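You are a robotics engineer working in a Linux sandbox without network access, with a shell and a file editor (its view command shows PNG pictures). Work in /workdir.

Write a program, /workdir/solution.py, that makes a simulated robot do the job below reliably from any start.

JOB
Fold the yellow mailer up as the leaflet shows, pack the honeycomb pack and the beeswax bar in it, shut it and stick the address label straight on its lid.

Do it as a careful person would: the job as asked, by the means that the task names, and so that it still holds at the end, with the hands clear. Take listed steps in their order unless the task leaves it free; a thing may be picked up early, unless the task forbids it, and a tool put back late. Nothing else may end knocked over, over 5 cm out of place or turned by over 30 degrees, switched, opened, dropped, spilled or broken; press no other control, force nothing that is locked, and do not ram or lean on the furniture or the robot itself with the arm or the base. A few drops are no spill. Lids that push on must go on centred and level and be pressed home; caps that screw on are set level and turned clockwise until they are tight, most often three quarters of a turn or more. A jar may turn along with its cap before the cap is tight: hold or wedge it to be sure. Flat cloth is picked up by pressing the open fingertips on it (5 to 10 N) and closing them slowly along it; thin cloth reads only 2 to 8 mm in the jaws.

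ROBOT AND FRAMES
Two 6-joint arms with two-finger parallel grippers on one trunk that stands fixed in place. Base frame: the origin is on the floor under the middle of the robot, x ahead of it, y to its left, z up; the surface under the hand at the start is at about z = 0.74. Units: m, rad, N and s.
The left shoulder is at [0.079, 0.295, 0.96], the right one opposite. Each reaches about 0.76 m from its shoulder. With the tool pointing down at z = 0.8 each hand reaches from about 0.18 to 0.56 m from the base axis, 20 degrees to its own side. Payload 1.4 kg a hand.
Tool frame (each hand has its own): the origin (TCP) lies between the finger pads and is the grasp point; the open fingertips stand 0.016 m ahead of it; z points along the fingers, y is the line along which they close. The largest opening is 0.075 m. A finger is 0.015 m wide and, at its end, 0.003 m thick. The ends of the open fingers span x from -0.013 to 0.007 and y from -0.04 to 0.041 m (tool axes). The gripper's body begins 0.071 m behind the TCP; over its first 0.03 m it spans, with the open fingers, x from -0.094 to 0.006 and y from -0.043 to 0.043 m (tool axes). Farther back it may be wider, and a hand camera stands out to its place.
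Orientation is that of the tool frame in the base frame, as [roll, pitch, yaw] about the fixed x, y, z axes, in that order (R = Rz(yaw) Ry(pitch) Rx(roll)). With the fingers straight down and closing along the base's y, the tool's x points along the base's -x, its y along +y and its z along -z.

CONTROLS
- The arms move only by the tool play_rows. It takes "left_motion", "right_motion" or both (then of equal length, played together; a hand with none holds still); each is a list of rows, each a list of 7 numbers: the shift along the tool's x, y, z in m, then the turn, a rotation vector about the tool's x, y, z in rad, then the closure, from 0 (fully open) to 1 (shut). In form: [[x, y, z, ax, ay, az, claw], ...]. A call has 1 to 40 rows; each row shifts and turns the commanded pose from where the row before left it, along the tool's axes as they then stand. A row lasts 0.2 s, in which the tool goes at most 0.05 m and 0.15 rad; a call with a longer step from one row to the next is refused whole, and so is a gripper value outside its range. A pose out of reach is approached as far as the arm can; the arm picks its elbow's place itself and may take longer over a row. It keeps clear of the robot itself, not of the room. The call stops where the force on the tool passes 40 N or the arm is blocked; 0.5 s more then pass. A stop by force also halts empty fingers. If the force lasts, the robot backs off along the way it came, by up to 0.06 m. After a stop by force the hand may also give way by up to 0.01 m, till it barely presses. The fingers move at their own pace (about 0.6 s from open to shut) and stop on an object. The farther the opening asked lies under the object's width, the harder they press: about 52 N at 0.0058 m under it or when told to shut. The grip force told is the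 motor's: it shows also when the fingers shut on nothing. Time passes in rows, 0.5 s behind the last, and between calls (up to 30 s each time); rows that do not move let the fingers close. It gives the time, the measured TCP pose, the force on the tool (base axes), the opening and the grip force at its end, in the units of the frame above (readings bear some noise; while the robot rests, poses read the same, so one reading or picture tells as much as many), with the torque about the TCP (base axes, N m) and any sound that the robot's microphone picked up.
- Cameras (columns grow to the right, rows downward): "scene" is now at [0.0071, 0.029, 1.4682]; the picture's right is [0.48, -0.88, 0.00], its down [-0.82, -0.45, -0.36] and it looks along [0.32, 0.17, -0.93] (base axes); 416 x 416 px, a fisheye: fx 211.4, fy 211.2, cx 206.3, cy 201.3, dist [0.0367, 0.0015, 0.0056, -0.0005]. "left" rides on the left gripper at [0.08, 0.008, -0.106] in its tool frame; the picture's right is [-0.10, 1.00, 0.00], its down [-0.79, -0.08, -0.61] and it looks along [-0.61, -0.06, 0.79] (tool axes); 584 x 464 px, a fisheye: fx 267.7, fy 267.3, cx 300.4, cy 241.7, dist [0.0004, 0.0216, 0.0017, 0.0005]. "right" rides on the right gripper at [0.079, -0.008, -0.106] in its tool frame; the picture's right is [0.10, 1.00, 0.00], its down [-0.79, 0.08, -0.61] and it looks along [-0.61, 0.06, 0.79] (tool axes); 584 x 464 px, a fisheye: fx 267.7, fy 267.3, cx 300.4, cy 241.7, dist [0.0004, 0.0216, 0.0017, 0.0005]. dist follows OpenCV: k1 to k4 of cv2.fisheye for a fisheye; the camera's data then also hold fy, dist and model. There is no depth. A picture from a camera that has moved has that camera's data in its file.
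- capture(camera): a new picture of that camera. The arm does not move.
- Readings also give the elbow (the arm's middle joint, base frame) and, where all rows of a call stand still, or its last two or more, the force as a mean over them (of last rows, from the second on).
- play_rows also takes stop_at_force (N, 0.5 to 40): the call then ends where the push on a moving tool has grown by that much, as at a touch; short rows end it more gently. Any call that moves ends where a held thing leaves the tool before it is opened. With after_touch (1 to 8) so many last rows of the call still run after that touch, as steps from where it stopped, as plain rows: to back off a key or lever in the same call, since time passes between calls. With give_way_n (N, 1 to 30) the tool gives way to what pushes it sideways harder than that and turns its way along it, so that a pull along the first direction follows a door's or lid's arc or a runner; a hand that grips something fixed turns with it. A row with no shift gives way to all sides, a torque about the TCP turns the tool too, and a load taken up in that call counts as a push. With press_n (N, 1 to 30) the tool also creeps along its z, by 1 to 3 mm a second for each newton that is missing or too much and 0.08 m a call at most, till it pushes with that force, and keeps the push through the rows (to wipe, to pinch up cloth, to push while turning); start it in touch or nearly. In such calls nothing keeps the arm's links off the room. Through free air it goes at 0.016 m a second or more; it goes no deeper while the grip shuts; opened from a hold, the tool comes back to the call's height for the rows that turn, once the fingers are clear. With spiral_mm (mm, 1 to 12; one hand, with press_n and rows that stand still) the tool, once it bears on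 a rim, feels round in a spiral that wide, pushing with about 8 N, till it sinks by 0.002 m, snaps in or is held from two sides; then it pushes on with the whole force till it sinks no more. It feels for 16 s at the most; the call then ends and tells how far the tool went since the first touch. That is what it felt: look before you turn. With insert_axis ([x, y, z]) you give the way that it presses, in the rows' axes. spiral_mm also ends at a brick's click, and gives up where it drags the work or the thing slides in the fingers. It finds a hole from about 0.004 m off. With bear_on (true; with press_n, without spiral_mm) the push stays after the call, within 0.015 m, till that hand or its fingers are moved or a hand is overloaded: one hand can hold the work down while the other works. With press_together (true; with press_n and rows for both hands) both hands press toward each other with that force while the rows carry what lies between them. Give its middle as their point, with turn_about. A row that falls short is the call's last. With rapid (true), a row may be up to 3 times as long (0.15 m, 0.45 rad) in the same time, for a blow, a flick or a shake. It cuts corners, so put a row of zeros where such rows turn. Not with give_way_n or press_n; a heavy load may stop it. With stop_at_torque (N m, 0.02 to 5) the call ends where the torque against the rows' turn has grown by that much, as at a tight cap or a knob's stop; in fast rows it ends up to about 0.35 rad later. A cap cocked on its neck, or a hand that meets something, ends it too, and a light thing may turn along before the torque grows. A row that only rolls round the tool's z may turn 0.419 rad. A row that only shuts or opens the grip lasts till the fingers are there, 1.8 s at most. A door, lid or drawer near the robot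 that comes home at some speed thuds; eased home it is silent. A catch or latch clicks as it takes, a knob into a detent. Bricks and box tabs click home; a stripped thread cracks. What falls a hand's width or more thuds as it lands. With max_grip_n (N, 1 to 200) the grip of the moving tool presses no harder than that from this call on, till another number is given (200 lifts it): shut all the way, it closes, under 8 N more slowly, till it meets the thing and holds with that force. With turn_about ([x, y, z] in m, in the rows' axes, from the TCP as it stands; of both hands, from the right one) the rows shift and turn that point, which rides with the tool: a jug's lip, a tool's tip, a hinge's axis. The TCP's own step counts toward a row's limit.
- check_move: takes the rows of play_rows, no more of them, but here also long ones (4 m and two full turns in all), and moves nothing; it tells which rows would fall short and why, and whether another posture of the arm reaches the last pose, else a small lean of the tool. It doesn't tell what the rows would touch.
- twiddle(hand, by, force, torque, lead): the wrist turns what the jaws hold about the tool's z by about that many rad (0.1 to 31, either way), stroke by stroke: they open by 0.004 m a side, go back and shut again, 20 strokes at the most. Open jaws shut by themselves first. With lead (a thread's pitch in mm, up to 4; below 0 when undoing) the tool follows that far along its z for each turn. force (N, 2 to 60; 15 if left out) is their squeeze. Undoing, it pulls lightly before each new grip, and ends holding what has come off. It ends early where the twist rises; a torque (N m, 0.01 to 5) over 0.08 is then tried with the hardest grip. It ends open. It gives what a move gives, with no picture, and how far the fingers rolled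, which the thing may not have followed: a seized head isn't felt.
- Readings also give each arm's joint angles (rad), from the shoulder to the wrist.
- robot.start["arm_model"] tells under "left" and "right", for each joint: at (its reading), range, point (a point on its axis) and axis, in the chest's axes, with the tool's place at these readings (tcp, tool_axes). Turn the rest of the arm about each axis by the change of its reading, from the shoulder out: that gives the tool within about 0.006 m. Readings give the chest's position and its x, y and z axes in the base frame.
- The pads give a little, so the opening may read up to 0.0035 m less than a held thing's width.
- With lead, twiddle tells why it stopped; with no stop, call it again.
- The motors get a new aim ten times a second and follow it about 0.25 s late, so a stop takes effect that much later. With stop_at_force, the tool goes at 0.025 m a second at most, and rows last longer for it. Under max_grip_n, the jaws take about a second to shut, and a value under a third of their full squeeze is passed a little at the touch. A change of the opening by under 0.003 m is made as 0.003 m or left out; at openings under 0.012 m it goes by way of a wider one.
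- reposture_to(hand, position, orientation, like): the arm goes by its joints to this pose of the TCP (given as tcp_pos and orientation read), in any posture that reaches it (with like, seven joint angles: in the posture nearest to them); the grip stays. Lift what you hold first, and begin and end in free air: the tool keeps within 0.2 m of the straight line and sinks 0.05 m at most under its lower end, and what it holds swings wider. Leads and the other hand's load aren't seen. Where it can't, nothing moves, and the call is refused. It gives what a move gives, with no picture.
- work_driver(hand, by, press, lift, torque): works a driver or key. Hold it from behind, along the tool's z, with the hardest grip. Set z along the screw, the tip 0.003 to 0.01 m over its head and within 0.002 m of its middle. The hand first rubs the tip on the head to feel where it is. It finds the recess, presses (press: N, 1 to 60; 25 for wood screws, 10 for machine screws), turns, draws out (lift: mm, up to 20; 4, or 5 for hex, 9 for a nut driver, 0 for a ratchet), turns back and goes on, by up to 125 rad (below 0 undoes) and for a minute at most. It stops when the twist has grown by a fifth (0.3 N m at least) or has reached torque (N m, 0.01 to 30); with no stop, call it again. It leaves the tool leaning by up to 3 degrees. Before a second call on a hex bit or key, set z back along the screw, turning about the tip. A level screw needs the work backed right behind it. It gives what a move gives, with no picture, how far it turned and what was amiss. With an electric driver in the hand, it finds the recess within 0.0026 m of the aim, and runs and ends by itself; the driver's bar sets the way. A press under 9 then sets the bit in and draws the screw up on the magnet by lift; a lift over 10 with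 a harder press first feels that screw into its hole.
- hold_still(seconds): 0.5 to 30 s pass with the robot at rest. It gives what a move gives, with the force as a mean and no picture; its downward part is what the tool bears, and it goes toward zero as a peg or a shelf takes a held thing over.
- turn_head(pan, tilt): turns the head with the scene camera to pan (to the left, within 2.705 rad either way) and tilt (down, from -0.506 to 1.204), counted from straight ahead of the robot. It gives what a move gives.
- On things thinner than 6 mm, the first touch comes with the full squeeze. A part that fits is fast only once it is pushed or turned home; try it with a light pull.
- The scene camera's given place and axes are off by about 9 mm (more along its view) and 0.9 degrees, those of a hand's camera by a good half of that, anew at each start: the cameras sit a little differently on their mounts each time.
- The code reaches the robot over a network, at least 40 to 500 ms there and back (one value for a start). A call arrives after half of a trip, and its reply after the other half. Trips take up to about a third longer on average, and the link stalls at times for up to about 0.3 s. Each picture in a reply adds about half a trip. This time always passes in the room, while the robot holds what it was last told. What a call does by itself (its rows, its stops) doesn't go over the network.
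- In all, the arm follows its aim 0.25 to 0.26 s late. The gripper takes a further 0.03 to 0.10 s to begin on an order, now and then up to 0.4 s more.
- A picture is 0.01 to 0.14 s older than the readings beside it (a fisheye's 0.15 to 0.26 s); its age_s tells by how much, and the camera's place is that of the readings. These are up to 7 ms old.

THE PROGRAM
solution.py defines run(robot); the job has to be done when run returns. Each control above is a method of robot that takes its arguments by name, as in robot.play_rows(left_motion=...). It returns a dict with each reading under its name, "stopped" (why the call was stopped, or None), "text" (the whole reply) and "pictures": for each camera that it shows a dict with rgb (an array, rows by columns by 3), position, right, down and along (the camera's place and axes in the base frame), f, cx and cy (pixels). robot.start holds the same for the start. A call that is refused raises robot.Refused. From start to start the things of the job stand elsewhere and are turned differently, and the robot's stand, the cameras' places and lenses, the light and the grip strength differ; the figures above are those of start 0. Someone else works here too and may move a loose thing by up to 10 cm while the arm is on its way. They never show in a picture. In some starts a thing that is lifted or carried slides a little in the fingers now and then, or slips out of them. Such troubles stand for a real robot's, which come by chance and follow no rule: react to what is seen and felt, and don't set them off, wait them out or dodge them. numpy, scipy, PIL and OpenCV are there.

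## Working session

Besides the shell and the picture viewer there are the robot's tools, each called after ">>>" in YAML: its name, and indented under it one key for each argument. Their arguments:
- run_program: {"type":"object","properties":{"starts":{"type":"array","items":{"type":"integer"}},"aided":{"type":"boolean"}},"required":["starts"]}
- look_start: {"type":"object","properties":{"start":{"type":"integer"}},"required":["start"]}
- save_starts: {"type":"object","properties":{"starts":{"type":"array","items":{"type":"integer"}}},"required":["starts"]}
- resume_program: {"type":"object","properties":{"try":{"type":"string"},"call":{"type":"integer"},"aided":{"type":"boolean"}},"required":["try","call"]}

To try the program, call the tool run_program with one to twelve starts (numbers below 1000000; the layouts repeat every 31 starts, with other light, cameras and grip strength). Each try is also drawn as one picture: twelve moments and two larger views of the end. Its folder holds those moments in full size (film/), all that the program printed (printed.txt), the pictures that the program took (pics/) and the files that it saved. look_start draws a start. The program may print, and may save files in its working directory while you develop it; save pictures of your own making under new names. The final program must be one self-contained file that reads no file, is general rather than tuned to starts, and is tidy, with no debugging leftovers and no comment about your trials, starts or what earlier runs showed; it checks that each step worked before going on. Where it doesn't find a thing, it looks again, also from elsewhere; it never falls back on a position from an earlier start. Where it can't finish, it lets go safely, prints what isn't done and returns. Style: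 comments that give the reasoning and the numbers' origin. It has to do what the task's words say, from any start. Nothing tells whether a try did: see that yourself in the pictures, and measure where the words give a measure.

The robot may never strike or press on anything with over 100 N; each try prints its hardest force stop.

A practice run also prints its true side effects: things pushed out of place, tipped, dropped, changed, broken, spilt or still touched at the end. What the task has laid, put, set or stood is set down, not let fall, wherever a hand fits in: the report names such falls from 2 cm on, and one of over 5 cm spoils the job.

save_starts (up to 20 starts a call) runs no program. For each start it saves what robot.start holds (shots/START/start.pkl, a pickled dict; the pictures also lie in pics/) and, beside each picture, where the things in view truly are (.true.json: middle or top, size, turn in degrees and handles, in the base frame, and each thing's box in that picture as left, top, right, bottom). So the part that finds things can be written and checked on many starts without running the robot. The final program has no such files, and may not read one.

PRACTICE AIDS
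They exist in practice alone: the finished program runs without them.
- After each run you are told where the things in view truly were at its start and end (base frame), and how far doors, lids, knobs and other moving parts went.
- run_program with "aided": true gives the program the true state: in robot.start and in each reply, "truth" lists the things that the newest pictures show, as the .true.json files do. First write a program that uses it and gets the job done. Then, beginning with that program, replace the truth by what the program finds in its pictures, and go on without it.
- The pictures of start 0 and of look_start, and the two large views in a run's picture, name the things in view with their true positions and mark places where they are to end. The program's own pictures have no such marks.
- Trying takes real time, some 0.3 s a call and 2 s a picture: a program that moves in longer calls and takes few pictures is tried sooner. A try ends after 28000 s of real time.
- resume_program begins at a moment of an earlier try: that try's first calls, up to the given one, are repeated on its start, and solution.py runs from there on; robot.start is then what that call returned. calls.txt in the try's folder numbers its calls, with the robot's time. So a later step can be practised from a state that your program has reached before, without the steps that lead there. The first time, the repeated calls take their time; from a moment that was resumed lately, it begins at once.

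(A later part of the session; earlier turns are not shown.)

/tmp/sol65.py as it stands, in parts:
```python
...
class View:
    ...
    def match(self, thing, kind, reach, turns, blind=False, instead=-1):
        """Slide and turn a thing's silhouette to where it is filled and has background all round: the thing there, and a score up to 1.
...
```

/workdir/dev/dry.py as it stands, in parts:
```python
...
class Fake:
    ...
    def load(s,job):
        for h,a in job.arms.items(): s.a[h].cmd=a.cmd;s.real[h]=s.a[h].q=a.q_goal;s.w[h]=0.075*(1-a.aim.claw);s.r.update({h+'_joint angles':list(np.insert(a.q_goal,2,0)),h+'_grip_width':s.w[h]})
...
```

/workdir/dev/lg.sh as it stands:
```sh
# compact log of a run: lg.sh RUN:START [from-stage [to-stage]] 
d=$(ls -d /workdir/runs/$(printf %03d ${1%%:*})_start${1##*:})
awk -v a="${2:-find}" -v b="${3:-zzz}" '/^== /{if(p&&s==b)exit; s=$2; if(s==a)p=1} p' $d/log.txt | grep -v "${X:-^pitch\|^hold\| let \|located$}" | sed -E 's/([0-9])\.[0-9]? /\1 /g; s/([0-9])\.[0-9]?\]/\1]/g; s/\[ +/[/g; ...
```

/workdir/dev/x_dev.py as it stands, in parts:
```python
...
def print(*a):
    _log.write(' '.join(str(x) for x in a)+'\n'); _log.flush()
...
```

```bash
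cd /workdir/dev; cat t_roll2.py; cat t_crack2.py; python3 t_crack2.py 67 | head -60
```

```text
import glob,re,sys
for d in sorted(glob.glob(f'../runs/06[{sys.argv[1]}]_start*')):
    st={};tag='';row=''
    for l in open(d+'/log.txt'):
        if l.startswith('=='): tag=l.split()[1]
        for k,v in re.findall(r' ([LR][oti])=(-?\d+)',l): st[k]=v
        if tag not in('lr','rr'): continue
        S=tag[0].upper(); s=-1 if S=='L' else 1
        m=re.match(r'\d+ (touch|under|cracked|\(178, 47\)|\(79, 73\)) '+tag[0]+r':\[(.*?)\] lag\[(.*?)\] F\[(.*?)\]',l)
        if not m: continue
        p,lag,F=[[float(x) for x in g.split()] for g in m.groups()[1:]]
        M=re.search(r'M\((-?\d+)',l); x=s*(p[0]-(int(M[1]) if M else 0)); a='/'.join(st.get(S+c,'0') for c in 'oti')
        if m[1]=='cracked': row=f'cr {a:9}'
        elif m[1]=='touch': t=f' Ft{F[2]:3.0f}'
        elif m[1]=='under': row+=t+f' | x{x:.0f} z{p[2]:.0f} lag{s*lag[0]:3.0f} F{s*F[0]:3.0f} {a:8}'
        elif m[1][1]=='1': row+=f' | x{x:.0f} z{p[2]:.0f} F{s*F[0]:3.0f} {a:9}'
        else: print(d[9:11],f'{d[17:]:4}',S,row,'|',a); row=''
import glob,re,numpy as np,sys,collections
N=lambda s:[float(x) for x in re.findall(r'-?\d+\.?\d*',s)]
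T=collections.defaultdict(list)
for d in sorted(glob.glob('/workdir/runs/0'+sys.argv[1]+'_start*')):
    st=None;k=0
    for l in open(d+'/log.txt'):
        if l.startswith('== '): st=l.split()[1];k=0
        if ' press ' in l: k=0
        m=re.search(r'cracked (\w):\[(.*?)\] lag\[(.*?)\] F\[(.*?)\](.*)',l)
        if m:
            s=1 if m[1]=='r' else -1;ok=bool(re.search(r'[LR](t|be)=[1-9]\d',m[5]))
            T[('ear' if 'be' in st else 'side',k,ok)].append((round(-s*N(m[3])[0]),round(s*N(m[4])[0])));k+=1
for k in sorted(T): a=np.array(T[k]);print(k,len(a),'inward lag',a[:,0].min(),a[:,0].max(),sorted(a[:,0].tolist())[-4:],'F',a[:,1].min(),a[:,1].max())
('ear', 0, True) 24 inward lag 0 5 [5, 5, 5, 5] F 5 8
('side', 0, False) 6 inward lag 4 13 [10, 10, 12, 13] F 0 3
('side', 0, True) 17 inward lag -3 8 [2, 7, 8, 8] F 0 4
('side', 1, False) 1 inward lag 10 10 [10] F 4 4
('side', 1, True) 7 inward lag -1 8 [5, 6, 8, 8] F 1 4
('side', 2, True) 3 inward lag 7 9 [7, 8, 9] F 2 6
```

```bash
cd /workdir/dev; cat > t_roll3.py <<'E'
import glob,re,sys
for d in sorted(glob.glob(f'../runs/06[{sys.argv[1]}]_start*')):
    st={};tag='';row='';n=0
    def out():
        global row
        if 'sh' in row and (len(sys.argv)<3 or sys.argv[2]==S): print(d[9:11],f'{d[17:]:4}',S,row)
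        row=''
    for l in open(d+'/log.txt'):
        if l.startswith('=='): out();tag=l.split()[1]
        for k,v in re.findall(r' ([LR][oti])=(-?\d+)',l): st[k]=v
        if tag not in('lr','rr'): continue
        S=tag[0].upper(); s=-1 if S=='L' else 1
        if 'click' in l: row+=' CL'
        m=re.match(r'\d+ (shut|wiped|under|cracked|\(178, 47\)|\(79, 73\)|\(73, 15\)) '+tag[0]+r':\[(.*?)\] lag\[(.*?)\] F\[(.*?)\]',l)
        if not m: continue
        p,lag,F=[[float(x) for x in g.split()] for g in m.groups()[1:]]
        M=re.search(r'M\((-?\d+)',l); x=s*(p[0]-(int(M[1]) if M else 0)); a='/'.join(st.get(S+c,'0') for c in 'ti')
        if m[1]=='cracked': row=f'cr {a:6}'
        elif m[1]=='(79, 73)': row+=f'|{a:6}'
        elif m[1]=='(73, 15)': row+=f'|x{x:.0f} z{p[2]:.0f} y{lag[1]:2.0f} {a:6}'
        elif m[1]=='shut': row+=f'|sh z{p[2]:2.0f} y{lag[1]:2.0f} F{F[2]:2.0f} {a:6}'
        elif m[1]=='wiped': row+=f' w {a:6}'
    out()
E
python3 t_roll3.py 567 L | cut -c1-150; python3 t_roll3.py 67 R | cut -c1-150
```

```text
65 101  L cr 26/15 |75/13 |x73 z17 y 5 98/58 |sh z14 y 7 F13 76/104 CL w 81/100
65 15   L cr 32/18 |36/12 |x74 z20 y 6 99/55 |sh z16 y 6 F11 73/107 CL w 83/98 
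65 23   L cr 23/14 |78/11 |x76 z16 y 0 73/88 |sh z12 y 0 F 4 73/107 w 79/101|sh z 6 y-2 F 0 79/101 w 79/101|sh z 5 y-2 F 0 79/101 CL w 79/101
65 32   L cr 28/16 |58/13 |x74 z20 y 5 98/55 |sh z16 y 6 F 9 71/109 CL w 82/98 
65 33   L cr 30/18 |56/15 |x74 z21 y 6 99/58 |sh z16 y 6 F12 75/106 CL w 83/97 
65 35   L cr 28/16 |56/11 |x75 z19 y 6 99/59 |sh z16 y 6 F 9 69/111 CL w 80/100
65 40   L cr 32/18 |37/13 |x72 z20 y 7 99/54 |sh z15 y 7 F11 69/111 CL w 81/99 
65 42   L cr 32/16 |40/10 |x74 z21 y 4 99/54 |sh z19 y 5 F12 68/112 CL w 83/97 
65 47   L cr 27/16 |39/8  |x74 z20 y 6 99/55 |sh z16 y 6 F13 78/102 CL w 81/100
65 53   L cr 25/14 |80/10 |x75 z21 y 5 70/87 |sh z16 y 5 F11 70/111 w 79/101|sh z11 y 1 F 0 79/101 w 79/101|sh z10 y 2 F 0 79/101 CL w 79/101
65 58   L cr 31/18 |36/12 |x74 z20 y 8 99/55  CL|sh z15 y 9 F10 81/100 w 81/100
65 61   L cr 32/22 |34/14 |x73 z22 y 7 99/54 |sh z19 y 7 F16 69/111 CL w 82/98 
66 1    L cr 37/17 |53/13 |x75 z18 y 5 98/57 |sh z16 y 5 F13 73/107 CL w 80/100
66 11   L cr 37/16 |40/9  |x72 z20 y 5 98/56 |sh z16 y 5 F 8 74/106 CL w 82/98 
66 16   L cr 34/17 |54/14 |x74 z20 y 6 99/58 |sh z17 y 6 F13 70/110 CL w 81/100
66 2    L cr 36/25 |36/18 |x73 z19 y 5 99/58 |sh z16 y 6 F16 76/104 CL w 84/96 
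66 22   L cr 39/18 |58/16 |x72 z21 y 7 99/58 |sh z16 y 8 F14 73/107 CL w 82/98 
66 23   L cr 34/16 |55/11 |x74 z18 y 7 99/59 |sh z14 y 7 F11 70/110 CL w 81/100
66 32   L cr 38/17 |49/12 |x74 z20 y 4 99/54 |sh z16 y 4 F 9 69/111 CL w 82/99 
66 42   L cr 36/20 |37/13 |x73 z20 y 5 99/55 |sh z17 y 5 F13 74/106 CL w 83/98 
66 500  L cr 39/16 |45/9  |x73 z21 y 6 99/57 |sh z18 y 7 F13 68/112 CL w 83/98 
66 53   L cr 34/16 |65/13 |x74 z20 y 6 99/56 |sh z16 y 6 F16 70/110 CL w 82/99 
66 777  L cr 37/16 |62/13 |x76 z20 y 5 99/58 |sh z17 y 6 F14 73/107 CL w 84/97 
66 9    L cr 38/18 |38/12 |x73 z22 y 6 99/54 |sh z17 y 6 F 9 72/108 CL w 82/98 
67 11   L cr 36/20 |34/13 |x72 z20 y 6 99/55 |sh z17 y 6 F12 72/108 CL w 82/98 
67 118  L cr 34/17 |37/13 |x74 z20 y 7 63/93 |sh z15 y 6 F 7 67/113 w 67/113|sh z 9 y 4 F-0 62/118 w 62/118|sh z 9 y 4 F 0 62/118 w 62/118|x101 z19 y 
67 16   L cr 37/19 |58/15 |x75 z18 y 7 99/60 |sh z15 y 7 F18 71/109 CL w 81/100
67 23   L cr 38/16 |53/11 |x73 z18 y 6 99/56 |sh z15 y 6 F13 71/109 CL w 80/100
67 32   L cr 28/9  |40/13 |x73 z20 y 5 99/55 |sh z17 y 6 F16 72/108 CL w 82/98 
67 42   L cr 21/37 |25/35 |x72 z18 y 4 98/57 |sh z16 y 4 F11 69/111 CL w 83/98 
67 63   L cr 42/20 |39/14 |x74 z19 y 6 99/58 |sh z16 y 6 F13 70/110 CL w 82/99 
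67 66   L cr 35/23 |35/17 |x73 z18 y 5 98/58 |sh z15 y 6 F13 74/106 CL w 82/99 
67 71   L cr 33/17 |36/13 |x73 z18 y 7 99/56 |sh z17 y 8 F14 69/111 w 72/108|sh z10 y 4 F 3 75/106 CL w 81/100
67 84   L cr 32/18 |34/14 |x74 z20 y 6 99/56 |sh z16 y 6 F19 70/110 CL w 81/100
67 92   L cr 5/18  |23/35 |x72 z20 y 4 99/55 |sh z17 y 5 F16 70/110 CL w 80/100
67 95   L cr 39/21 |42/14 |x74 z19 y 6 99/59 |sh z15 y 7 F16 70/110 w 76/105 CL|sh z 9 y 2 F 3 80/100 w 80/100
66 1    R cr 31/14 |40/6  |x71 z22 y 2 99/52 |sh z19 y 2 F14 69/111 CL w 82/99 
66 11   R cr 35/24 |43/20 |x74 z18 y 5 99/57 |sh z15 y 5 F16 78/102 CL w 81/100
66 16   R cr 0/0   |0/0   |x74 z19 y 0 0/0   |sh z15 y 2 F 5 0/0   
66 2    R cr 41/17 |51/12 |x74 z21 y 8 99/58 |sh z18 y 8 F13 70/110 CL w 83/97 
66 22   R cr 37/16 |51/11 |x72 z22 y 6 99/54 |sh z20 y 6 F12 70/110 CL w 84/96 
66 23   R cr 39/16 |42/12 |x72 z21 y 0 99/55 |sh z19 y 1 F14 70/110 CL w 81/99 
66 32   R cr 0/0   |0/0   |x75 z20 y-1 0/0   |sh z14 y-1 F 4 0/0   
66 42   R cr 36/16 |60/12 |x74 z17 y 4 98/60 |sh z15 y 4 F13 74/106 CL w 82/98 
66 500  R cr 41/19 |45/14 |x72 z19 y 6 99/59 |sh z15 y 7 F15 69/111 CL w 81/99 
66 53   R cr 32/15 |59/9  |x72 z20 y 5 99/55 |sh z18 y 6 F13 74/107 CL w 83/97 
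66 777  R cr 12/0  |64/11 |x74 z22 y 4 99/54 |sh z18 y 4 F12 76/104 CL w 83/97 
66 9    R cr 40/22 |37/15 |x73 z19 y 5 99/58 |sh z16 y 5 F14 72/108 CL w 82/98 
67 11   R cr 34/21 |43/19 |x76 z18 y 5 99/58 |sh z15 y 6 F13 77/104 CL w 81/100
67 16   R cr 34/20 |36/16 |x73 z18 y 5 99/56 |sh z14 y 6 F10 73/107 CL w 82/99 
67 23   R cr 40/20 |40/15 |x73 z21 y 3 99/57 |sh z18 y 3 F10 72/108 CL w 80/100
67 32   R cr 38/17 |50/12 |x72 z21 y 6 99/54 |sh z19 y 6 F14 74/96 |sh z12 y 3 F 6 74/106 CL w 81/100
67 42   R cr 34/19 |49/16 |x72 z18 y 8 99/57 |sh z15 y 8 F14 73/107 CL w 82/98 
67 63   R cr 38/16 |46/9  |x72 z22 y 5 99/54 |sh z17 y 4 F10 71/110 CL w 81/99 
67 66   R cr 40/22 |42/17 |x73 z18 y 5 99/59 |sh z15 y 6 F13 74/106 CL w 80/100
67 71   R cr 24/17 |30/19 |x74 z20 y 6 99/54 |sh z17 y 7 F13 75/105 CL w 82/99 
67 84   R cr 32/16 |37/14 |x72 z20 y 6 99/55 |sh z15 y 6 F 9 73/108 CL w 83/98 
67 92   R cr 38/24 |40/16 |x75 z19 y 6 99/59 |sh z16 y 6 F18 76/105 CL w 82/99 
67 95   R cr 38/18 |44/12 |x73 z20 y 8 99/56 |sh z16 y 8 F10 72/108 CL w 82/98 
```

```bash
cd /workdir/dev; cat > t_roll4.py <<'E'
import glob,re,sys
for d in sorted(glob.glob(f'../runs/06[{sys.argv[1]}]_start*')):
    st={};tag='';row='';n=0
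    for l in open(d+'/log.txt'):
        if l.startswith('=='): tag=l.split()[1]
        for k,v in re.findall(r' ([LR][oti]|back|front|[LR][fb]e)=(-?\d+)',l): st[k]=v
        if tag!='lr': continue
        m=re.match(r'\d+ (up|bear|\(79, 73\)|\(73, 15\)) (\w):\[(.*?)\] lag\[(.*?)\] F\[(.*?)\]',l)
        if not m: continue
        p,lag,F=[[float(x) for x in g.split()] for g in m.groups()[2:]]
        M=re.search(r'M\(.*?\)',l)
        if m[1]=='up': row+=f' up{m[2]} {st.get("back")}'
        elif m[1]=='bear': row+=f' | b{st.get("back")} f{st.get("front")} Lbe{st.get("Lbe")} Lfe{st.get("Lfe")} F{F[1]:.0f},{F[2]:.0f} {M and M[0]}'
        elif m[1]=='(79, 73)': row+=f' | b{st.get("back")} {st.get("Lt")}/{st.get("Li")}'
        else: print(d[9:11],f'{d[17:]:4}',row,'|',f'b{st.get("back")} {st.get("Lt")}/{st.get("Li")}'); break
E
python3 t_roll4.py 4567
```

```text
64 101   upr 30 upl 59 upr 89 | b89 f86 Lbe91 Lfe90 F-1,10 M(-2,2,0) | b89 74/12 | b89 99/56
64 146   upr 29 upl 59 upr 90 | b90 f86 Lbe88 Lfe90 F-5,13 M(-1,1,0) | b90 70/12 | b90 99/57
64 15    upr 29 upl 59 upr 89 | b89 f87 Lbe90 Lfe90 F-5,14 M(-3,5,-1) | b89 32/16 | b89 99/54
64 17    upr 30 upl 59 upr 89 | b89 f86 Lbe88 Lfe90 F-3,13 None | b89 46/14 | b89 99/54
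64 21    upl 41 upr 86 | b86 f86 Lbe88 Lfe90 F-2,11 M(-1,0,1) | b86 38/9 | b86 99/56
64 213   upr 29 upl 59 upr 88 | b88 f86 Lbe89 Lfe90 F-2,10 M(-3,2,-0) | b88 52/12 | b88 99/56
64 23    upl 44 upr 89 | b89 f86 Lbe89 Lfe91 F-4,13 M(-3,-1,-0) | b89 6/1 | b89 6/1
64 312   upr 29 upl 58 upr 88 | b88 f86 Lbe88 Lfe91 F-4,14 M(-0,1,1) | b88 75/10 | b88 99/56
64 40    upr 29 upl 58 upr 88 | b88 f86 Lbe90 Lfe91 F-4,13 None | b88 41/11 | b88 98/57
64 419   upr 30 upl 59 upr 89 | b89 f86 Lbe90 Lfe90 F-3,11 M(-3,3,-1) | b89 35/11 | b89 99/55
64 42    upr 29 upl 58 upr 88 | b88 f86 Lbe90 Lfe91 F-1,11 M(2,1,0) | b88 45/15 | b88 98/58
64 44    upl 43 upr 89 | b89 f86 Lbe89 Lfe90 F-4,15 M(-1,2,1) | b89 57/12 | b89 98/54
65 101   upr 29 upl 58 upr 88 | b88 f86 Lbe90 Lfe90 F-3,12 None | b88 75/13 | b88 98/58
65 15    upr 28 upl 57 upr 87 | b87 f86 Lbe91 Lfe90 F-5,14 M(-0,2,-0) | b87 36/12 | b87 99/55
65 23    upl 44 upr 89 | b89 f86 Lbe90 Lfe91 F-5,13 M(-2,0,0) | b89 4/-1 | b89 4/-1
65 32    upl 45 upr 89 | b89 f86 Lbe90 Lfe90 F-1,9 M(2,-1,0) | b89 58/13 | b89 98/55
65 33    upr 30 upl 59 upr 89 | b89 f87 Lbe86 Lfe90 F-3,13 M(-2,-0,-1) | b89 56/15 | b89 99/58
65 35    upr 30 upl 59 upr 89 | b89 f86 Lbe90 Lfe90 F-1,11 M(-0,2,-0) | b89 56/11 | b89 99/59
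65 40    upr 30 upl 59 upr 88 | b88 f86 Lbe91 Lfe90 F-3,14 M(-2,-0,-1) | b88 37/13 | b88 99/54
65 42    upr 28 upl 58 upr 88 | b88 f87 Lbe91 Lfe90 F-4,13 M(2,-0,0) | b88 40/10 | b88 99/54
65 47    upr 30 upl 59 upr 89 | b89 f86 Lbe89 Lfe90 F-2,10 None | b89 39/8 | b89 99/55
65 53    upr 30 upl 59 upr 89 | b89 f84 Lbe88 Lfe90 F-3,11 M(-1,4,-0) | b89 7/0 | b89 7/0
65 58    upr 29 upl 59 upr 88 | b88 f86 Lbe91 Lfe91 F-3,13 None | b88 36/12 | b88 99/55
65 61    upr 30 upl 59 upr 89 | b89 f88 Lbe90 Lfe90 F-4,14 M(-2,0,1) | b89 34/14 | b89 99/54
66 1     upl 45 upr 89 | b89 f86 Lbe91 Lfe91 F-4,12 None | b89 53/13 | b89 98/57
66 11    upr 30 upl 59 upr 89 | b89 f88 Lbe90 Lfe90 F1,9 M(-4,-2,-1) | b89 40/9 | b89 98/56
66 16    upr 29 upl 59 upr 89 | b89 f86 Lbe89 Lfe90 F-5,14 M(-1,3,0) | b89 54/14 | b89 99/58
66 2     upr 29 upl 59 upr 88 | b88 f86 Lbe90 Lfe90 F-3,13 None | b88 None/None | b88 None/None
66 22    upr 30 upl 60 upr 90 | b90 f85 Lbe90 Lfe90 F-4,13 M(-2,-0,1) | b90 58/16 | b90 99/58
66 23    upl 44 upr 89 | b89 f87 Lbe90 Lfe91 F-3,12 None | b89 55/11 | b89 99/59
66 32    upl 44 upr 89 | b89 f86 Lbe90 Lfe90 F-1,9 M(3,1,0) | b89 49/12 | b89 99/54
66 42    upr 29 upl 59 upr 89 | b89 f86 Lbe91 Lfe90 F-2,11 None | b89 37/13 | b89 99/55
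66 500   upr 30 upl 60 upr 90 | b90 f85 Lbe87 Lfe91 F-4,15 M(-3,-0,1) | b90 45/9 | b90 99/57
66 53    upr 29 upl 59 upr 89 | b89 f85 Lbe90 Lfe91 F-4,12 None | b89 65/13 | b89 99/56
66 777   upr 30 upl 59 upr 89 | b89 f86 Lbe90 Lfe91 F-4,14 None | b89 62/13 | b89 99/58
66 9     upr 29 upl 59 upr 88 | b88 f86 Lbe91 Lfe90 F-1,11 M(1,1,-1) | b88 38/12 | b88 99/54
67 11    upr 30 upl 59 upr 89 | b89 f85 Lbe90 Lfe90 F-4,12 M(-4,1,-1) | b89 34/13 | b89 99/55
67 118   upl 37 upr 81 | b81 f86 Lbe90 Lfe89 F-2,11 M(1,4,1) | b81 37/13 | b81 63/93
67 16    upr 29 upl 59 upr 88 | b88 f86 Lbe91 Lfe90 F-2,10 None | b88 58/15 | b88 99/60
67 23    upl 45 upr 89 | b89 f87 Lbe90 Lfe91 F-4,13 M(-2,-1,-0) | b89 53/11 | b89 99/56
67 32    upl 44 upr 89 | b89 f86 Lbe90 Lfe90 F-4,12 M(3,1,1) | b89 40/13 | b89 99/55
67 42    upr 26 upl 55 upr 85 | b85 f86 Lbe89 Lfe91 F-1,10 M(2,3,0) | b85 25/35 | b85 98/57
67 63    upl 44 upr 89 | b89 f86 Lbe90 Lfe91 F-3,13 M(2,-0,0) | b89 39/14 | b89 99/58
67 66    upr 27 upl 57 upr 87 | b87 f85 Lbe90 Lfe90 F-5,14 M(-2,-0,0) | b87 35/17 | b87 98/58
67 71    upr 29 upl 58 upr 88 | b88 f87 Lbe90 Lfe90 F-4,12 M(-4,1,0) | b88 36/13 | b88 99/56
67 84    upl 45 upr 89 | b89 f86 Lbe90 Lfe92 F-3,10 M(-0,2,1) | b89 34/14 | b89 99/56
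67 92    upl 45 upr 90 | b90 f86 Lbe91 Lfe91 F-3,13 None | b90 23/35 | b90 99/55
67 95    upl 45 upr 90 | b90 f87 Lbe90 Lfe91 F-4,13 M(0,4,-0) | b90 42/14 | b90 99/59
```

```bash
cd /workdir/dev; W=240 ./lg.sh 67:84 lr lr | grep -B5 -A5 stopped; echo; W=240 ./lg.sh 67:95 front front | head -30; echo;  W=240 ./lg.sh 67:23 front front | head -24
```

```text
192 touch l:[-228 -15 0] lag[0 -1 6] F[-7 -7 18] w0 g41
193 under l:[-213 -17 4] lag[-1 -3 -0] F[-5 0 -1] w0 g41 M(1,1,0)
194 (178, 47) l:[-178 -13 47] lag[-0 0 0] F[-0 1 -2] w0 g42 r:[94 17 31] lag[-1 -4 -4] F[1 -0 9] w2 g55 M(2,2,1) Lo=9 Lt=34 Li=18
195 (79, 73) l:[-77 -12 76] lag[1 1 3] F[-2 1 0] r:[94 17 31] lag[-1 -4 -4] F[3 -1 9] w2 g55 M(2,2,1) Lo=90 Li=14
196 (73, 15) l:[-70 -7 20] lag[2 6 5] F[1 -1 4] r:[94 17 31] lag[-1 -4 -4] F[2 -1 10] w2 g55 M(3,2,1) Lfe=90 Lt=99 Li=56
stopped: stopped in row 4 (right hand): the force on the tool passed its limit at 40 N (the readings are from after the stop); the commanded pose is now the measured one []
201 shut l:[-92 -8 16] lag[1 6 6] F[1 -4 19] w8 g55 M(3,2,1) back=87 Lt=70 Li=110 Rbe=92
 >> heard: click, click
203 wiped l:[-93 -2 6] lag[1 11 2] F[-0 -4 6] w9 g4 M(3,3,1) front=87 Lt=81 Li=100
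 states [5 0 -366 -448 -352 -224]
 look (388,61,-88) err(-1.5,-0.1,-0.4) found0.95 moved(3,1,2) Lt90/81 Li90/99

== front 353 151 448
100 touch l:[-15 -83 1] lag[-0 -2 3] F[-1 -0 8]
101 press l:[-19 -86 -1] lag[-4 -5 -1] F[-0 -0 22]
 look (411,13,-91) err(-0.1,0.3,0.4) found0.62 moved(0,-0,-0)
104 pinched r:[95 90 36] lag[1 -2 -0] F[3 -6 0] w2 g57 Rbe=90
105 tipped l:[-19 -87 -1] lag[-4 -5 -1] F[-1 -0 22] r:[94 29 127] lag[-0 -0 -2] F[-2 4 -2] w2 g57 M(0,-19,0) tilt42 front=41
 look (415,14,-91) err(-0.5,0.0,0.9) found0.69 moved(-1,4,-1)
115 touch r:[57 26 1] lag[-2 4 7] F[2 -4 7] w0 g44 M(-4,4,-0) front=20
116 press r:[62 20 -4] lag[2 -1 -3] F[-3 3 14] w0 g43 M(-4,4,-0)
117 more r:[63 18 -5] lag[3 -3 -5] F[-4 2 18] w0 g44 M(-3,4,-0)
 look (419,18,-91) err(-0.3,-0.1,0.4) found0.51 moved(-3,4,-0)
stopped: stopped in row 3 (right hand): the force on the tool passed its limit at 40 N (the readings are from after the stop); the commanded pose is now the measured one []
 states [5 -125 -62 0 2]
 look (426,18,-92) err(-0.8,-0.9,0.2) found0.73 moved(0,7,-2)
RETRY a hand has met something in its way {'front': 20}
131 touch r:[56 26 2] lag[-4 4 7] F[1 -3 7] M(-5,6,-0)
132 press r:[61 20 -4] lag[1 -1 -4] F[-2 3 16] M(-5,6,-0)
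133 more r:[61 19 -4] lag[1 -2 -4] F[-4 4 17] M(-5,6,-0)
 look (431,24,-93) err(-0.7,-0.2,0.4) found0.54 moved(-5,6,-0)
137 raised l:[-61 -89 30] lag[0 7 0] F[0 -2 -5] w32 g2 M(2,1,-1) front=49
138 folded l:[-62 -21 28] lag[-0 -1 4] F[-3 -6 16] M(1,2,-2) front=142 Lfe=-12 Rfe=-12
 states [5 0 -36 -105 -127]
 look (433,24,-94) err(-0.3,-0.9,0.8) found0.92 moved(1,2,-2) Lfe0/-10 Rfe0/-10
144 done M(0,1,-1) front=85 Lfe=-10 Rfe=-10

== front 224 110 307
69 touch l:[-15 -83 -1] lag[-0 -2 4] F[-6 -4 15]
70 press l:[-20 -86 -4] lag[-5 -5 -2] F[-0 -1 22]
 look (399,-21,-89) err(-0.5,-0.6,0.0) found0.78 moved(1,1,-0)
73 pinched r:[95 91 38] lag[0 -1 1] F[2 -5 0] w2 g50
 >> stopped in row 8 (right hand): the held thing left the tool; the commanded pose is now the measured one
stopped: stopped in row 8 (right hand): the held thing left the tool; the commanded pose is now the measured one []
78 tipped l:[-17 -85 -3] lag[-2 -4 -2] F[-1 -1 22] r:[94 28 128] lag[-0 -1 -1] F[-1 3 -0] M(1,1,0)
 look (402,-59,-90) err(-1.0,-1.7,0.5) found0.89 moved(38,3,-0) front20/0
89 dragged l:[-194 -29 0] lag[0 0 -1] F[4 1 5] r:[32 30 1] lag[2 0 -1] F[4 -3 7] M(13,2,1)
 look (402,-33,-89) err(-0.7,-1.7,-0.0) found0.74 moved(13,2,1) front20/0
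 look (402,-22,-90) err(-0.5,-1.5,0.0) found0.76 moved(2,2,0) front20/0
 look (402,-23,-90) err(-1.1,-1.2,-0.2) found0.91 moved(1,1,0) front20/0
96 touch r:[35 21 1] lag[-4 -0 6] F[1 -3 6] M(1,1,-0)
97 press r:[38 21 -2] lag[-1 -1 -1] F[-1 -0 16] M(1,1,-0)
 look (402,-22,-90) err(-0.7,-1.3,0.1) found0.83 moved(1,1,-0) front20/0
101 raised l:[-57 -78 37] lag[4 18 7] F[-0 -0 -2]
102 folded l:[-63 -14 23] lag[-1 4 -0] F[-2 -3 0]
103 farther l:[-64 -14 16] lag[-2 2 -1] F[-2 -3 1]
 states [5 0 70 130 145]
 look (402,-23,-90) err(-1.1,-0.7,-0.3) found0.91 moved(1,1,0)
RETRY None {'front': 0}
112 touch l:[-14 -82 -1] lag[0 -1 4] F[-3 -3 15]
113 press l:[-18 -85 -3] lag[-3 -4 -1] F[-1 -0 22]
```

```bash
cd /workdir/dev; for s in 11 16 32 42 63 66 71 84 92 95; do echo "$s $(W=240 ./lg.sh 67:$s seat seat | grep -v 'look\|==' | sed -E 's/^[0-9]+ //; s/ w0 g4.//' | tr '\n' ';')"; done; cat t_wing.py; cat lib.py
```

```text
11 pinched l:[-95 -20 32] lag[-1 -0 -1] F[-1 -3 1] w8 g57 M(-0,-2,-0);carried l:[-94 -20 34] lag[0 -0 0] F[2 2 0] w8 g57 M(2,-2,-0) tilt1;touch l:[-87 7 62] lag[4 15 5] F[-3 -1 7] tilt2;press l:[-76 12 57] lag[15 20 -3] F[-4 -1 7] tilt2;more l:[-70 15 54] lag[21 23 -6] F[-4 0 9] tilt3;touch r:[91 -8 60] lag[-0 -0 7] F[-2 2 12] M(1,-3,0) Rt=83 Ri=97;press r:[90 -9 58] lag[-1 -1 -0] F[0 -0 15] M(1,-3,0) front=89 Rt=86 Ri=94;done M(-1,-3,0) lid=-2;
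16 touch l:[-83 12 59] lag[8 20 6] F[-3 0 7] tilt3;press l:[-74 15 55] lag[17 23 -2] F[-3 2 7] tilt4;more l:[-68 17 52] lag[23 25 -5] F[-4 0 9] tilt4;touch r:[91 -6 58] lag[-0 1 5] F[-2 2 12] M(0,-2,0) Rt=83 Ri=96;press r:[91 -7 56] lag[-0 0 -1] F[1 -1 19] M(0,-2,0) front=89 Rt=85;done M(-2,-2,-0);
32 pinched l:[-94 -21 33] lag[-0 -1 -0] F[-0 -0 1] w8 g50;carried l:[-95 -19 34] lag[-1 0 0] F[-0 0 -0] w8 g50;touch l:[-82 10 59] lag[9 18 6] F[-2 -1 6] tilt2;press l:[-73 13 55] lag[18 21 -2] F[-3 -1 7] tilt3;more l:[-67 15 52] lag[24 23 -5] F[-2 1 8] M(-0,2,0) tilt3;touch r:[91 -9 59] lag[-0 -1 6] F[2 -3 8];press r:[90 -11 58] lag[-1 -3 -0] F[-1 0 19] Rt=84 Ri=95;done M(-2,-1,1);
42 pinched l:[-95 -20 32] lag[-0 -0 -2] F[0 -0 0] w8 g57 M(2,-2,-0);carried l:[-92 -19 33] lag[1 0 -0] F[2 2 -0] w8 g57 M(5,1,0) tilt1;touch l:[-83 11 59] lag[8 19 6] F[-1 0 7] M(-3,-0,1) tilt3;press l:[-72 15 54] lag[19 23 -3] F[-2 1 8] M(-2,1,1) tilt4;more l:[-67 16 52] lag[24 24 -5] F[-2 0 9] M(-2,1,1) tilt4;touch r:[90 -3 59] lag[-1 4 6] F[0 0 5] M(-1,-3,1);press r:[89 -5 57] lag[-2 3 0] F[-2 0 19] M(-1,-3,1) front=89 Rt=84 Ri=96;done M(-3,-3,0);
63 pinched l:[-94 -20 33] lag[0 -0 -0] F[-0 -2 0] w8 g50 M(2,-1,0);carried l:[-94 -20 33] lag[0 -0 -0] F[1 3 0] w8 g50 M(1,-1,-0);touch l:[-81 12 59] lag[10 20 6] F[-1 -1 6] tilt3;press l:[-72 15 56] lag[19 23 -1] F[-3 -0 7] M(-1,1,1) tilt4;more l:[-66 17 52] lag[25 25 -5] F[-2 0 9] M(0,1,1) tilt4;touch r:[91 -9 59] lag[-0 -1 6] F[-1 0 11] M(0,-3,0) front=89;press r:[90 -9 58] lag[-1 -1 -0] F[1 -3 15] M(-0,-2,1) Rt=84 Ri=95;done M(-2,-2,0);
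66 pinched l:[-94 -20 33] lag[-0 -0 -0] F[-0 -1 1] w8 g51;carried l:[-92 -19 34] lag[2 0 -0] F[2 1 1] w8 g51 M(3,1,-1);touch l:[-81 11 58] lag[10 19 5] F[-2 -0 5] M(1,2,-1) tilt2;press l:[-72 14 54] lag[19 22 -2] F[-3 -0 7] M(2,3,-0) tilt3;more l:[-66 17 51] lag[26 25 -5] F[-3 0 9] M(3,3,-0) tilt4 front=89;touch r:[84 -1 56] lag[-7 6 3] F[0 0 3] M(3,1,-1) tilt1;press r:[76 2 51] lag[-15 10 -3] F[1 0 6] M(3,2,-1) tilt2;more r:[70 6 48] lag[-21 14 -6] F[1 0 8] M(3,2,-1) tilt3;done;
71 pinched l:[-95 -17 32] lag[-1 2 -1] F[0 0 0] w8 g58;carried l:[-92 -19 34] lag[1 0 0] F[2 2 0] w8 g58 M(3,-1,0);touch l:[-82 13 58] lag[9 21 5] F[-1 0 7] M(-2,0,1) tilt3;press l:[-74 14 55] lag[18 22 -1] F[-2 1 7] M(-1,1,1) tilt3;more l:[-67 17 51] lag[24 25 -5] F[-3 0 9] M(-1,1,1) tilt4;touch r:[91 -9 59] lag[-0 -1 6] F[-2 1 11] M(-0,-2,1);press r:[89 -10 58] lag[-2 -2 -0] F[2 -2 12] M(-0,-2,1) Rt=83 Ri=96;more r:[90 -10 57] lag[-1 -2 -1] F[-0 -0 18] M(-0,-2,1) Rt=85 Ri=94;done M(-1,-2,0);
84 pinched l:[-95 -20 34] lag[-1 -0 0] F[0 -0 2] w8 g55;carried l:[-94 -20 33] lag[0 -0 -0] F[-1 -2 -0] w8 g55;touch l:[-84 12 59] lag[7 20 6] F[-2 -1 6] M(-0,1,1) tilt2;press l:[-75 14 56] lag[16 22 -2] F[-3 -0 8] M(1,2,1) tilt3;more l:[-69 16 53] lag[22 24 -5] F[-2 -0 9] M(1,2,1) tilt3;touch r:[91 -6 58] lag[-1 1 5] F[2 -1 11];press r:[90 -6 57] lag[-1 1 -0] F[2 -3 18] Rt=86 Ri=93;done;
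92 pinched l:[-92 -19 34] lag[2 0 0] F[-1 -2 1] w8 g51 M(3,-0,-0);carried l:[-88 -17 34] lag[5 2 0] F[2 1 2] w8 g51 M(8,3,0) tilt1;touch l:[-82 6 62] lag[9 14 5] F[-2 0 6] tilt2;press l:[-72 10 58] lag[20 18 -2] F[-2 -2 6] M(1,1,0) tilt3;more l:[-65 13 54] lag[26 21 -6] F[-2 -0 8] M(1,2,0) tilt3;touch r:[89 -5 60] lag[-2 2 7] F[3 -3 8];press r:[88 -6 58] lag[-3 1 -0] F[1 -2 16] Rt=84 Ri=96;done M(-2,-1,0);
95 pinched l:[-94 -20 33] lag[-0 -0 -0] F[-1 -2 1] w8 g57 M(2,-0,-0);carried l:[-90 -18 33] lag[4 1 -0] F[3 2 3] w8 g57 M(8,2,-0) tilt2; spot scene feeder (674,-249,93) score0.64 found1.00 err(4.2,4.6,0.1); spot scene label (627,-252,93) score0.86 found1.00 err(0.2,3.0,0.2);touch l:[-82 12 59] lag[9 20 6] F[-2 0 7] M(1,2,0) tilt2;press l:[-73 13 55] lag[18 21 -2] F[-4 0 9] M(1,2,-0) tilt3;more l:[-67 17 51] lag[24 25 -5] F[-3 0 9] M(2,3,0) tilt4;touch r:[89 -5 62] lag[-3 2 5] F[-3 3 7] M(2,-0,-0);press r:[88 -6 60] lag[-3 2 -0] F[-1 1 15] M(2,-0,-0) Rt=86 Ri=93; spot scene feeder (674,-249,92) score0.64 found1.00 err(4.2,4.6,-0.2); spot scene label (627,-252,93) score0.86 found1.00 err(0.3,3.0,0.2);done M(-1,-1,-1);
from lib import *
for d in sorted(glob.glob('/workdir/runs/06[45]_start*')):
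    V=pickle.load(open(d+'/views.pkl','rb'));o=[]
    for tag in('rw','lw','tuck'):
        vs=[v for v in V if v['tag']==tag and v['lens']['rgb'].shape[0]==416]
        if not vs: continue
        v=vs[-1];view=View(v['lens'],v['p'],v['R']);b=Box(*v['belief']);T=v['true'][3]
        loose={n:8 for n,a in b.angles.items() if a}
        f,found=view.refine(b,'yellow',loose)
        l2={n:20 for n in loose if 'wing' in n}
        g,_=view.refine(f,'yellow',{**loose,**l2},(8,5,3,2))
        o.append(tag+' '+' '.join(f"{f.angles[n]:.0f},{g.angles[n]:.0f}/{T[n]:.0f}" for n in('right wing','left wing') if b.angles[n]))
    print(d[-12:],' | '.join(o))
import pickle,json,glob,sys,time,numpy as np,cv2
from PIL import Image
for _f in('p_core.py','p_box.py','p_see.py','p_plan.py'): exec(compile(open('/workdir/dev/'+_f).read(),_f,'exec'))
from util import sheet,truth,start,load
np.set_printoptions(precision=1,suppress=True,linewidth=170)
def rawview(p): return View(p,np.array(p['position']),Rotation.from_matrix(np.c_[p['right'],p['down'],p['along']]).as_matrix())
def draw(v,*things,k=2,crop=None):
    im=cv2.resize(v.lens['rgb'],None,fx=k,fy=k,interpolation=cv2.INTER_CUBIC)
    for t in things:
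        mix,at,n=v.outline(t.bodies())
        for a in at: cv2.circle(im,tuple(np.int32(((a+.5)*k-.5)*16)),12,(255,0,0),-1,cv2.LINE_AA,4)
    return im if crop is None else im[crop[1]*k:crop[3]*k,crop[0]*k:crop[2]*k]
def wrap(a,m=360): return (a+m/2)%m-m/2
```

```bash
cd /workdir/dev; cat view.py | head -40; grep -n -A14 "== seat" ../runs/067_start16/log.txt | cut -c1-200; python3 - <<'E'
import pickle,numpy as np
np.set_printoptions(precision=1,suppress=True,linewidth=170)
r=pickle.load(open('/workdir/runs/067_start16/rec.pkl','rb'))['rec']
for i,x in enumerate(r):
    if x['tag']=='seat': print(i,np.degrees(x['q']['left']),np.degrees(x['q']['right']),np.round(x['box'][:3],3),x['box'][3]['lid'],x['box'][3]['back'],x['box'][3]['tuck'],x['box'][3]['left wing'])
E
```

```text
"""offline: clearance check and drawing of recorded states (list of dict(q={h:q},w={h:w},box=(x,y,yaw,angles),tag))"""
import sys,pickle,numpy as np,cv2
from scipy.spatial import cKDTree,ConvexHull
G={}
exec(open('/workdir/dev/p_core.py').read()+open('/workdir/dev/p_box.py').read(),G)
def bx(x,y,z): return np.array([[a,b,c] for a in x for b in y for c in z],float)
def cyl(a,b,r):
    a=np.array(a,float);b=np.array(b,float);d=(b-a)/np.linalg.norm(b-a);u=np.cross(d,[.3,.5,.8]);u/=np.linalg.norm(u);v=np.cross(d,u)
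    c=np.array([r*(np.cos(t)*u+np.sin(t)*v) for t in np.arange(8)*np.pi/4]);return np.r_[a+c,b+c]
F1=np.array([[6,0,16],[6,3,16],[-6,0,16],[-6,3,16],[6,0,-55],[6,22,-55],[-60,0,-35],[-60,24,-35],[-60,0,-55],[-60,28,-55]],float)
F2=np.array([[6,0,-55],[6,22,-55],[-60,0,-35],[-60,24,-35],[-100,0,-45],[-100,28,-45],[-100,0,-71],[-100,28,-71],[6,0,-71],[6,22,-71]],float)
def cloud(V,d):
    H=ConvexHull(V);o=[]
    for s in H.simplices:
        a,b,c=V[s];n=int(max(np.linalg.norm(b-a),np.linalg.norm(c-a),np.linalg.norm(c-b))/d)+1
        o+=[a+(b-a)*i/n+(c-a)*j/n for i in range(n+1) for j in range(n+1-i)]
    o=np.array(o);return o[np.unique(np.round(o/(d*.7)),axis=0,return_index=True)[1]]
FIX=lambda s:[bx((-94,6),(-43,43),(-101,-71)),cyl((-44,0,-101),(-44,0,-200),33),cyl((-10,0,-100),(80,8*s,-122),9),bx((68,98),(8*s-15,8*s+15),(-136,-104))]
FC=np.r_[cloud(F1,4),F1,cloud(F2,7)];XC={s:np.vstack([cloud(V,8) for V in FIX(s)]) for s in(1,-1)}
def hand(arm,q,w,cl=False):
    p,R,ax,pt=arm.true_chain(q);s=1 if arm.name=='left' else -1;T=lambda V:p*1000+V@R.T;pt=pt*1000
    fg=lambda V:[T((V+[0,w*500,0])*[1,k,1]) for k in(1,-1)]
    links=[cyl(pt[3]-ax[3]*38,pt[3]+ax[3]*38,33),cyl(pt[4]-ax[4]*70,pt[4]+ax[4]*20,30),cyl(pt[3],pt[2]+(pt[3]-pt[2])*.05+[0,0,40],30),cyl(pt[1],pt[2],32)]
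    if cl:
        L=[a+(b-a)*t for V in links[:3] for a,b in zip(V[:8],V[8:]) for t in np.linspace(0,1,10)]
        return np.vstack(fg(FC)+[T(XC[s]),L])
    return fg(F1)+fg(F2)+[T(V) for V in FIX(s)]+links
def panels(box):
    fr=box.frames();o={}
    for n,(_,_,_,P) in G['PANELS'].items():
        R,t=fr[n];o[n]=(box.R@R,box.p(*t)*1000,np.array(P,float))
    return o
def clear(arms,st):
    C={h:hand(arms[h],st['q'][h],st['w'][h],True) for h in arms};o={}
    o['hh']=cKDTree(C['left']).query(C['right'],distance_upper_bound=60)[0].min()
    box=G['Box'](*st['box'])
    for h,c in C.items():
        p,R=arms[h].true_chain(st['q'][h])[:2];far=((c-p*1000)@R)[:,2]<-8;k=h[0]
        o[k+'.table']=c[far,2].min()-740
        o[k+'.plat']=np.linalg.norm(np.maximum(np.abs(c-[0,0,880])-[140,400,20],0),axis=1).min()
155:== seat 774.8 321 1065
156-246 touch l:[-83.1  12.4  59.4] lag[ 8.9 20.4  6.4] F[-3.   0.8  7.3] w0.0 g40 tilt3
157-247 press l:[-74.4  15.8  55.6] lag[17.6 23.8 -2.3] F[-3.1  2.1  7.5] w0.0 g40 tilt4
158-248 more l:[-68.4  17.2  52.4] lag[23.6 25.2 -5.5] F[-4.   0.5  9.3] w0.0 g40 tilt4
159-253 touch r:[91.8 -6.9 58.6] lag[-0.2  1.1  5.6] F[-2.8  2.6 12. ] w0.0 g38 M(0,-2,0) Rt=83 Ri=96
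160-254 press r:[91.6 -7.6 56.8] lag[-0.4  0.4 -1.2] F[ 1.4 -1.7 19.5] w0.0 g37 M(0,-2,0) front=89 Rt=85
161-  look (394,71,-90) err(1.7,2.5,0.1) found0.90 moved(0,-2,0)
162-256 done M(-2,-2,-0)
163-== pack 819.2 337 1115
164-grip (40, 1)
165-  spot left pack (349,467,162) score0.94 found0.59 err(7.2,-1.3,-0.4)
166-259 taken l:[-399.5  -45.9    6.3] lag[-1.2 -1.9 -0.7] F[ 0.4 -0.5  0.9] w56.6 g26 M(-2,-3,-0)
167-260 carrying l:[-398.   -46.2   19.3] lag[ 0.3 -2.1 -2.7] F[-1.3 -0.4 -4.5] w56.6 g26 M(-2,-3,-0)
168-261 carrying l:[26.2  1.6 77.4] lag[-2.8 -2.4 -4.2] F[-2.2 -1.9 -0.5] w56.6 g26 M(-2,-3,-0)
169-263 down l:[27.   2.5  7.6] lag[-2.  -1.5 -2. ] F[ 0.4 -0.3  1.5] w56.6 g26 M(-2,-3,-0)
244 [ 28.7  29.4 101.6  48.   89.  -61.8] [-51.9  10.5  92.7  77.3  91.9 -10.6] [  0.4   0.1 -89.6] 0.1 89.1 -0.0 0.0
245 [ 28.5  31.1 102.1  42.1  89.  -61.7] [-51.9  10.5  92.7  77.3  91.9 -10.6] [  0.4   0.1 -89.4] 0.1 89.1 -0.0 0.0
246 [ 28.4  31.5 102.3  40.3  89.  -61.7] [-51.9  10.5  92.7  77.3  91.9 -10.6] [  0.4   0.1 -89.6] 0.1 89.1 -0.0 0.0
247 [ 28.4  31.9 102.3  38.4  86.9 -61.7] [-51.9  10.5  92.7  77.3  91.9 -10.6] [  0.4   0.1 -89.3] 0.1 89.1 0.0 0.0
248 [ 28.4  32.  102.8  36.7  85.5 -61.7] [-51.9  10.5  92.7  77.3  91.9 -10.6] [  0.4   0.1 -89.4] 0.1 89.1 0.0 0.0
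249 [ 28.4  29.5 100.2  49.4  88.7 -61.8] [-51.9  10.5  92.7  77.3  91.9 -10.6] [  0.4   0.1 -89.6] 0.1 89.2 -0.0 0.0
250 [-51.9  10.2  92.5  76.7  90.  -12.8] [-51.9  10.5  92.7  77.3  91.8 -10.6] [  0.4   0.1 -89.6] 0.1 89.2 -0.0 0.0
251 [-51.9  10.2  92.5  76.7  90.  -12.8] [ 42.9  43.9  75.5  56.9  86.5 -46.4] [  0.4   0.1 -89.6] 0.1 89.2 -0.0 0.0
252 [-51.9  10.2  92.5  76.7  90.  -12.8] [ 42.9  45.2  77.8  52.7  86.5 -46.3] [  0.4   0.1 -89.6] -0.2 89.2 -0.0 0.0
253 [-51.9  10.2  92.5  76.7  90.  -12.8] [ 43.   45.1  78.2  52.3  86.6 -46.2] [  0.4   0.1 -89.5] -0.2 89.3 -0.0 0.0
254 [-51.9  10.2  92.5  76.7  90.  -12.8] [ 43.   45.2  78.3  52.1  86.5 -46.2] [  0.4   0.1 -89.6] -0.2 89.4 -0.0 0.0
255 [-51.9  10.2  92.4  76.7  90.  -12.8] [ 42.8  43.3  76.3  56.6  86.7 -46.3] [  0.4   0.1 -89.6] -0.2 89.4 -0.0 0.0
256 [-51.9  10.2  92.4  76.7  90.  -12.8] [-52.2  10.7  92.3  77.5  91.3 -11.5] [  0.4   0.1 -89.6] -0.2 89.4 -0.0 0.0
```

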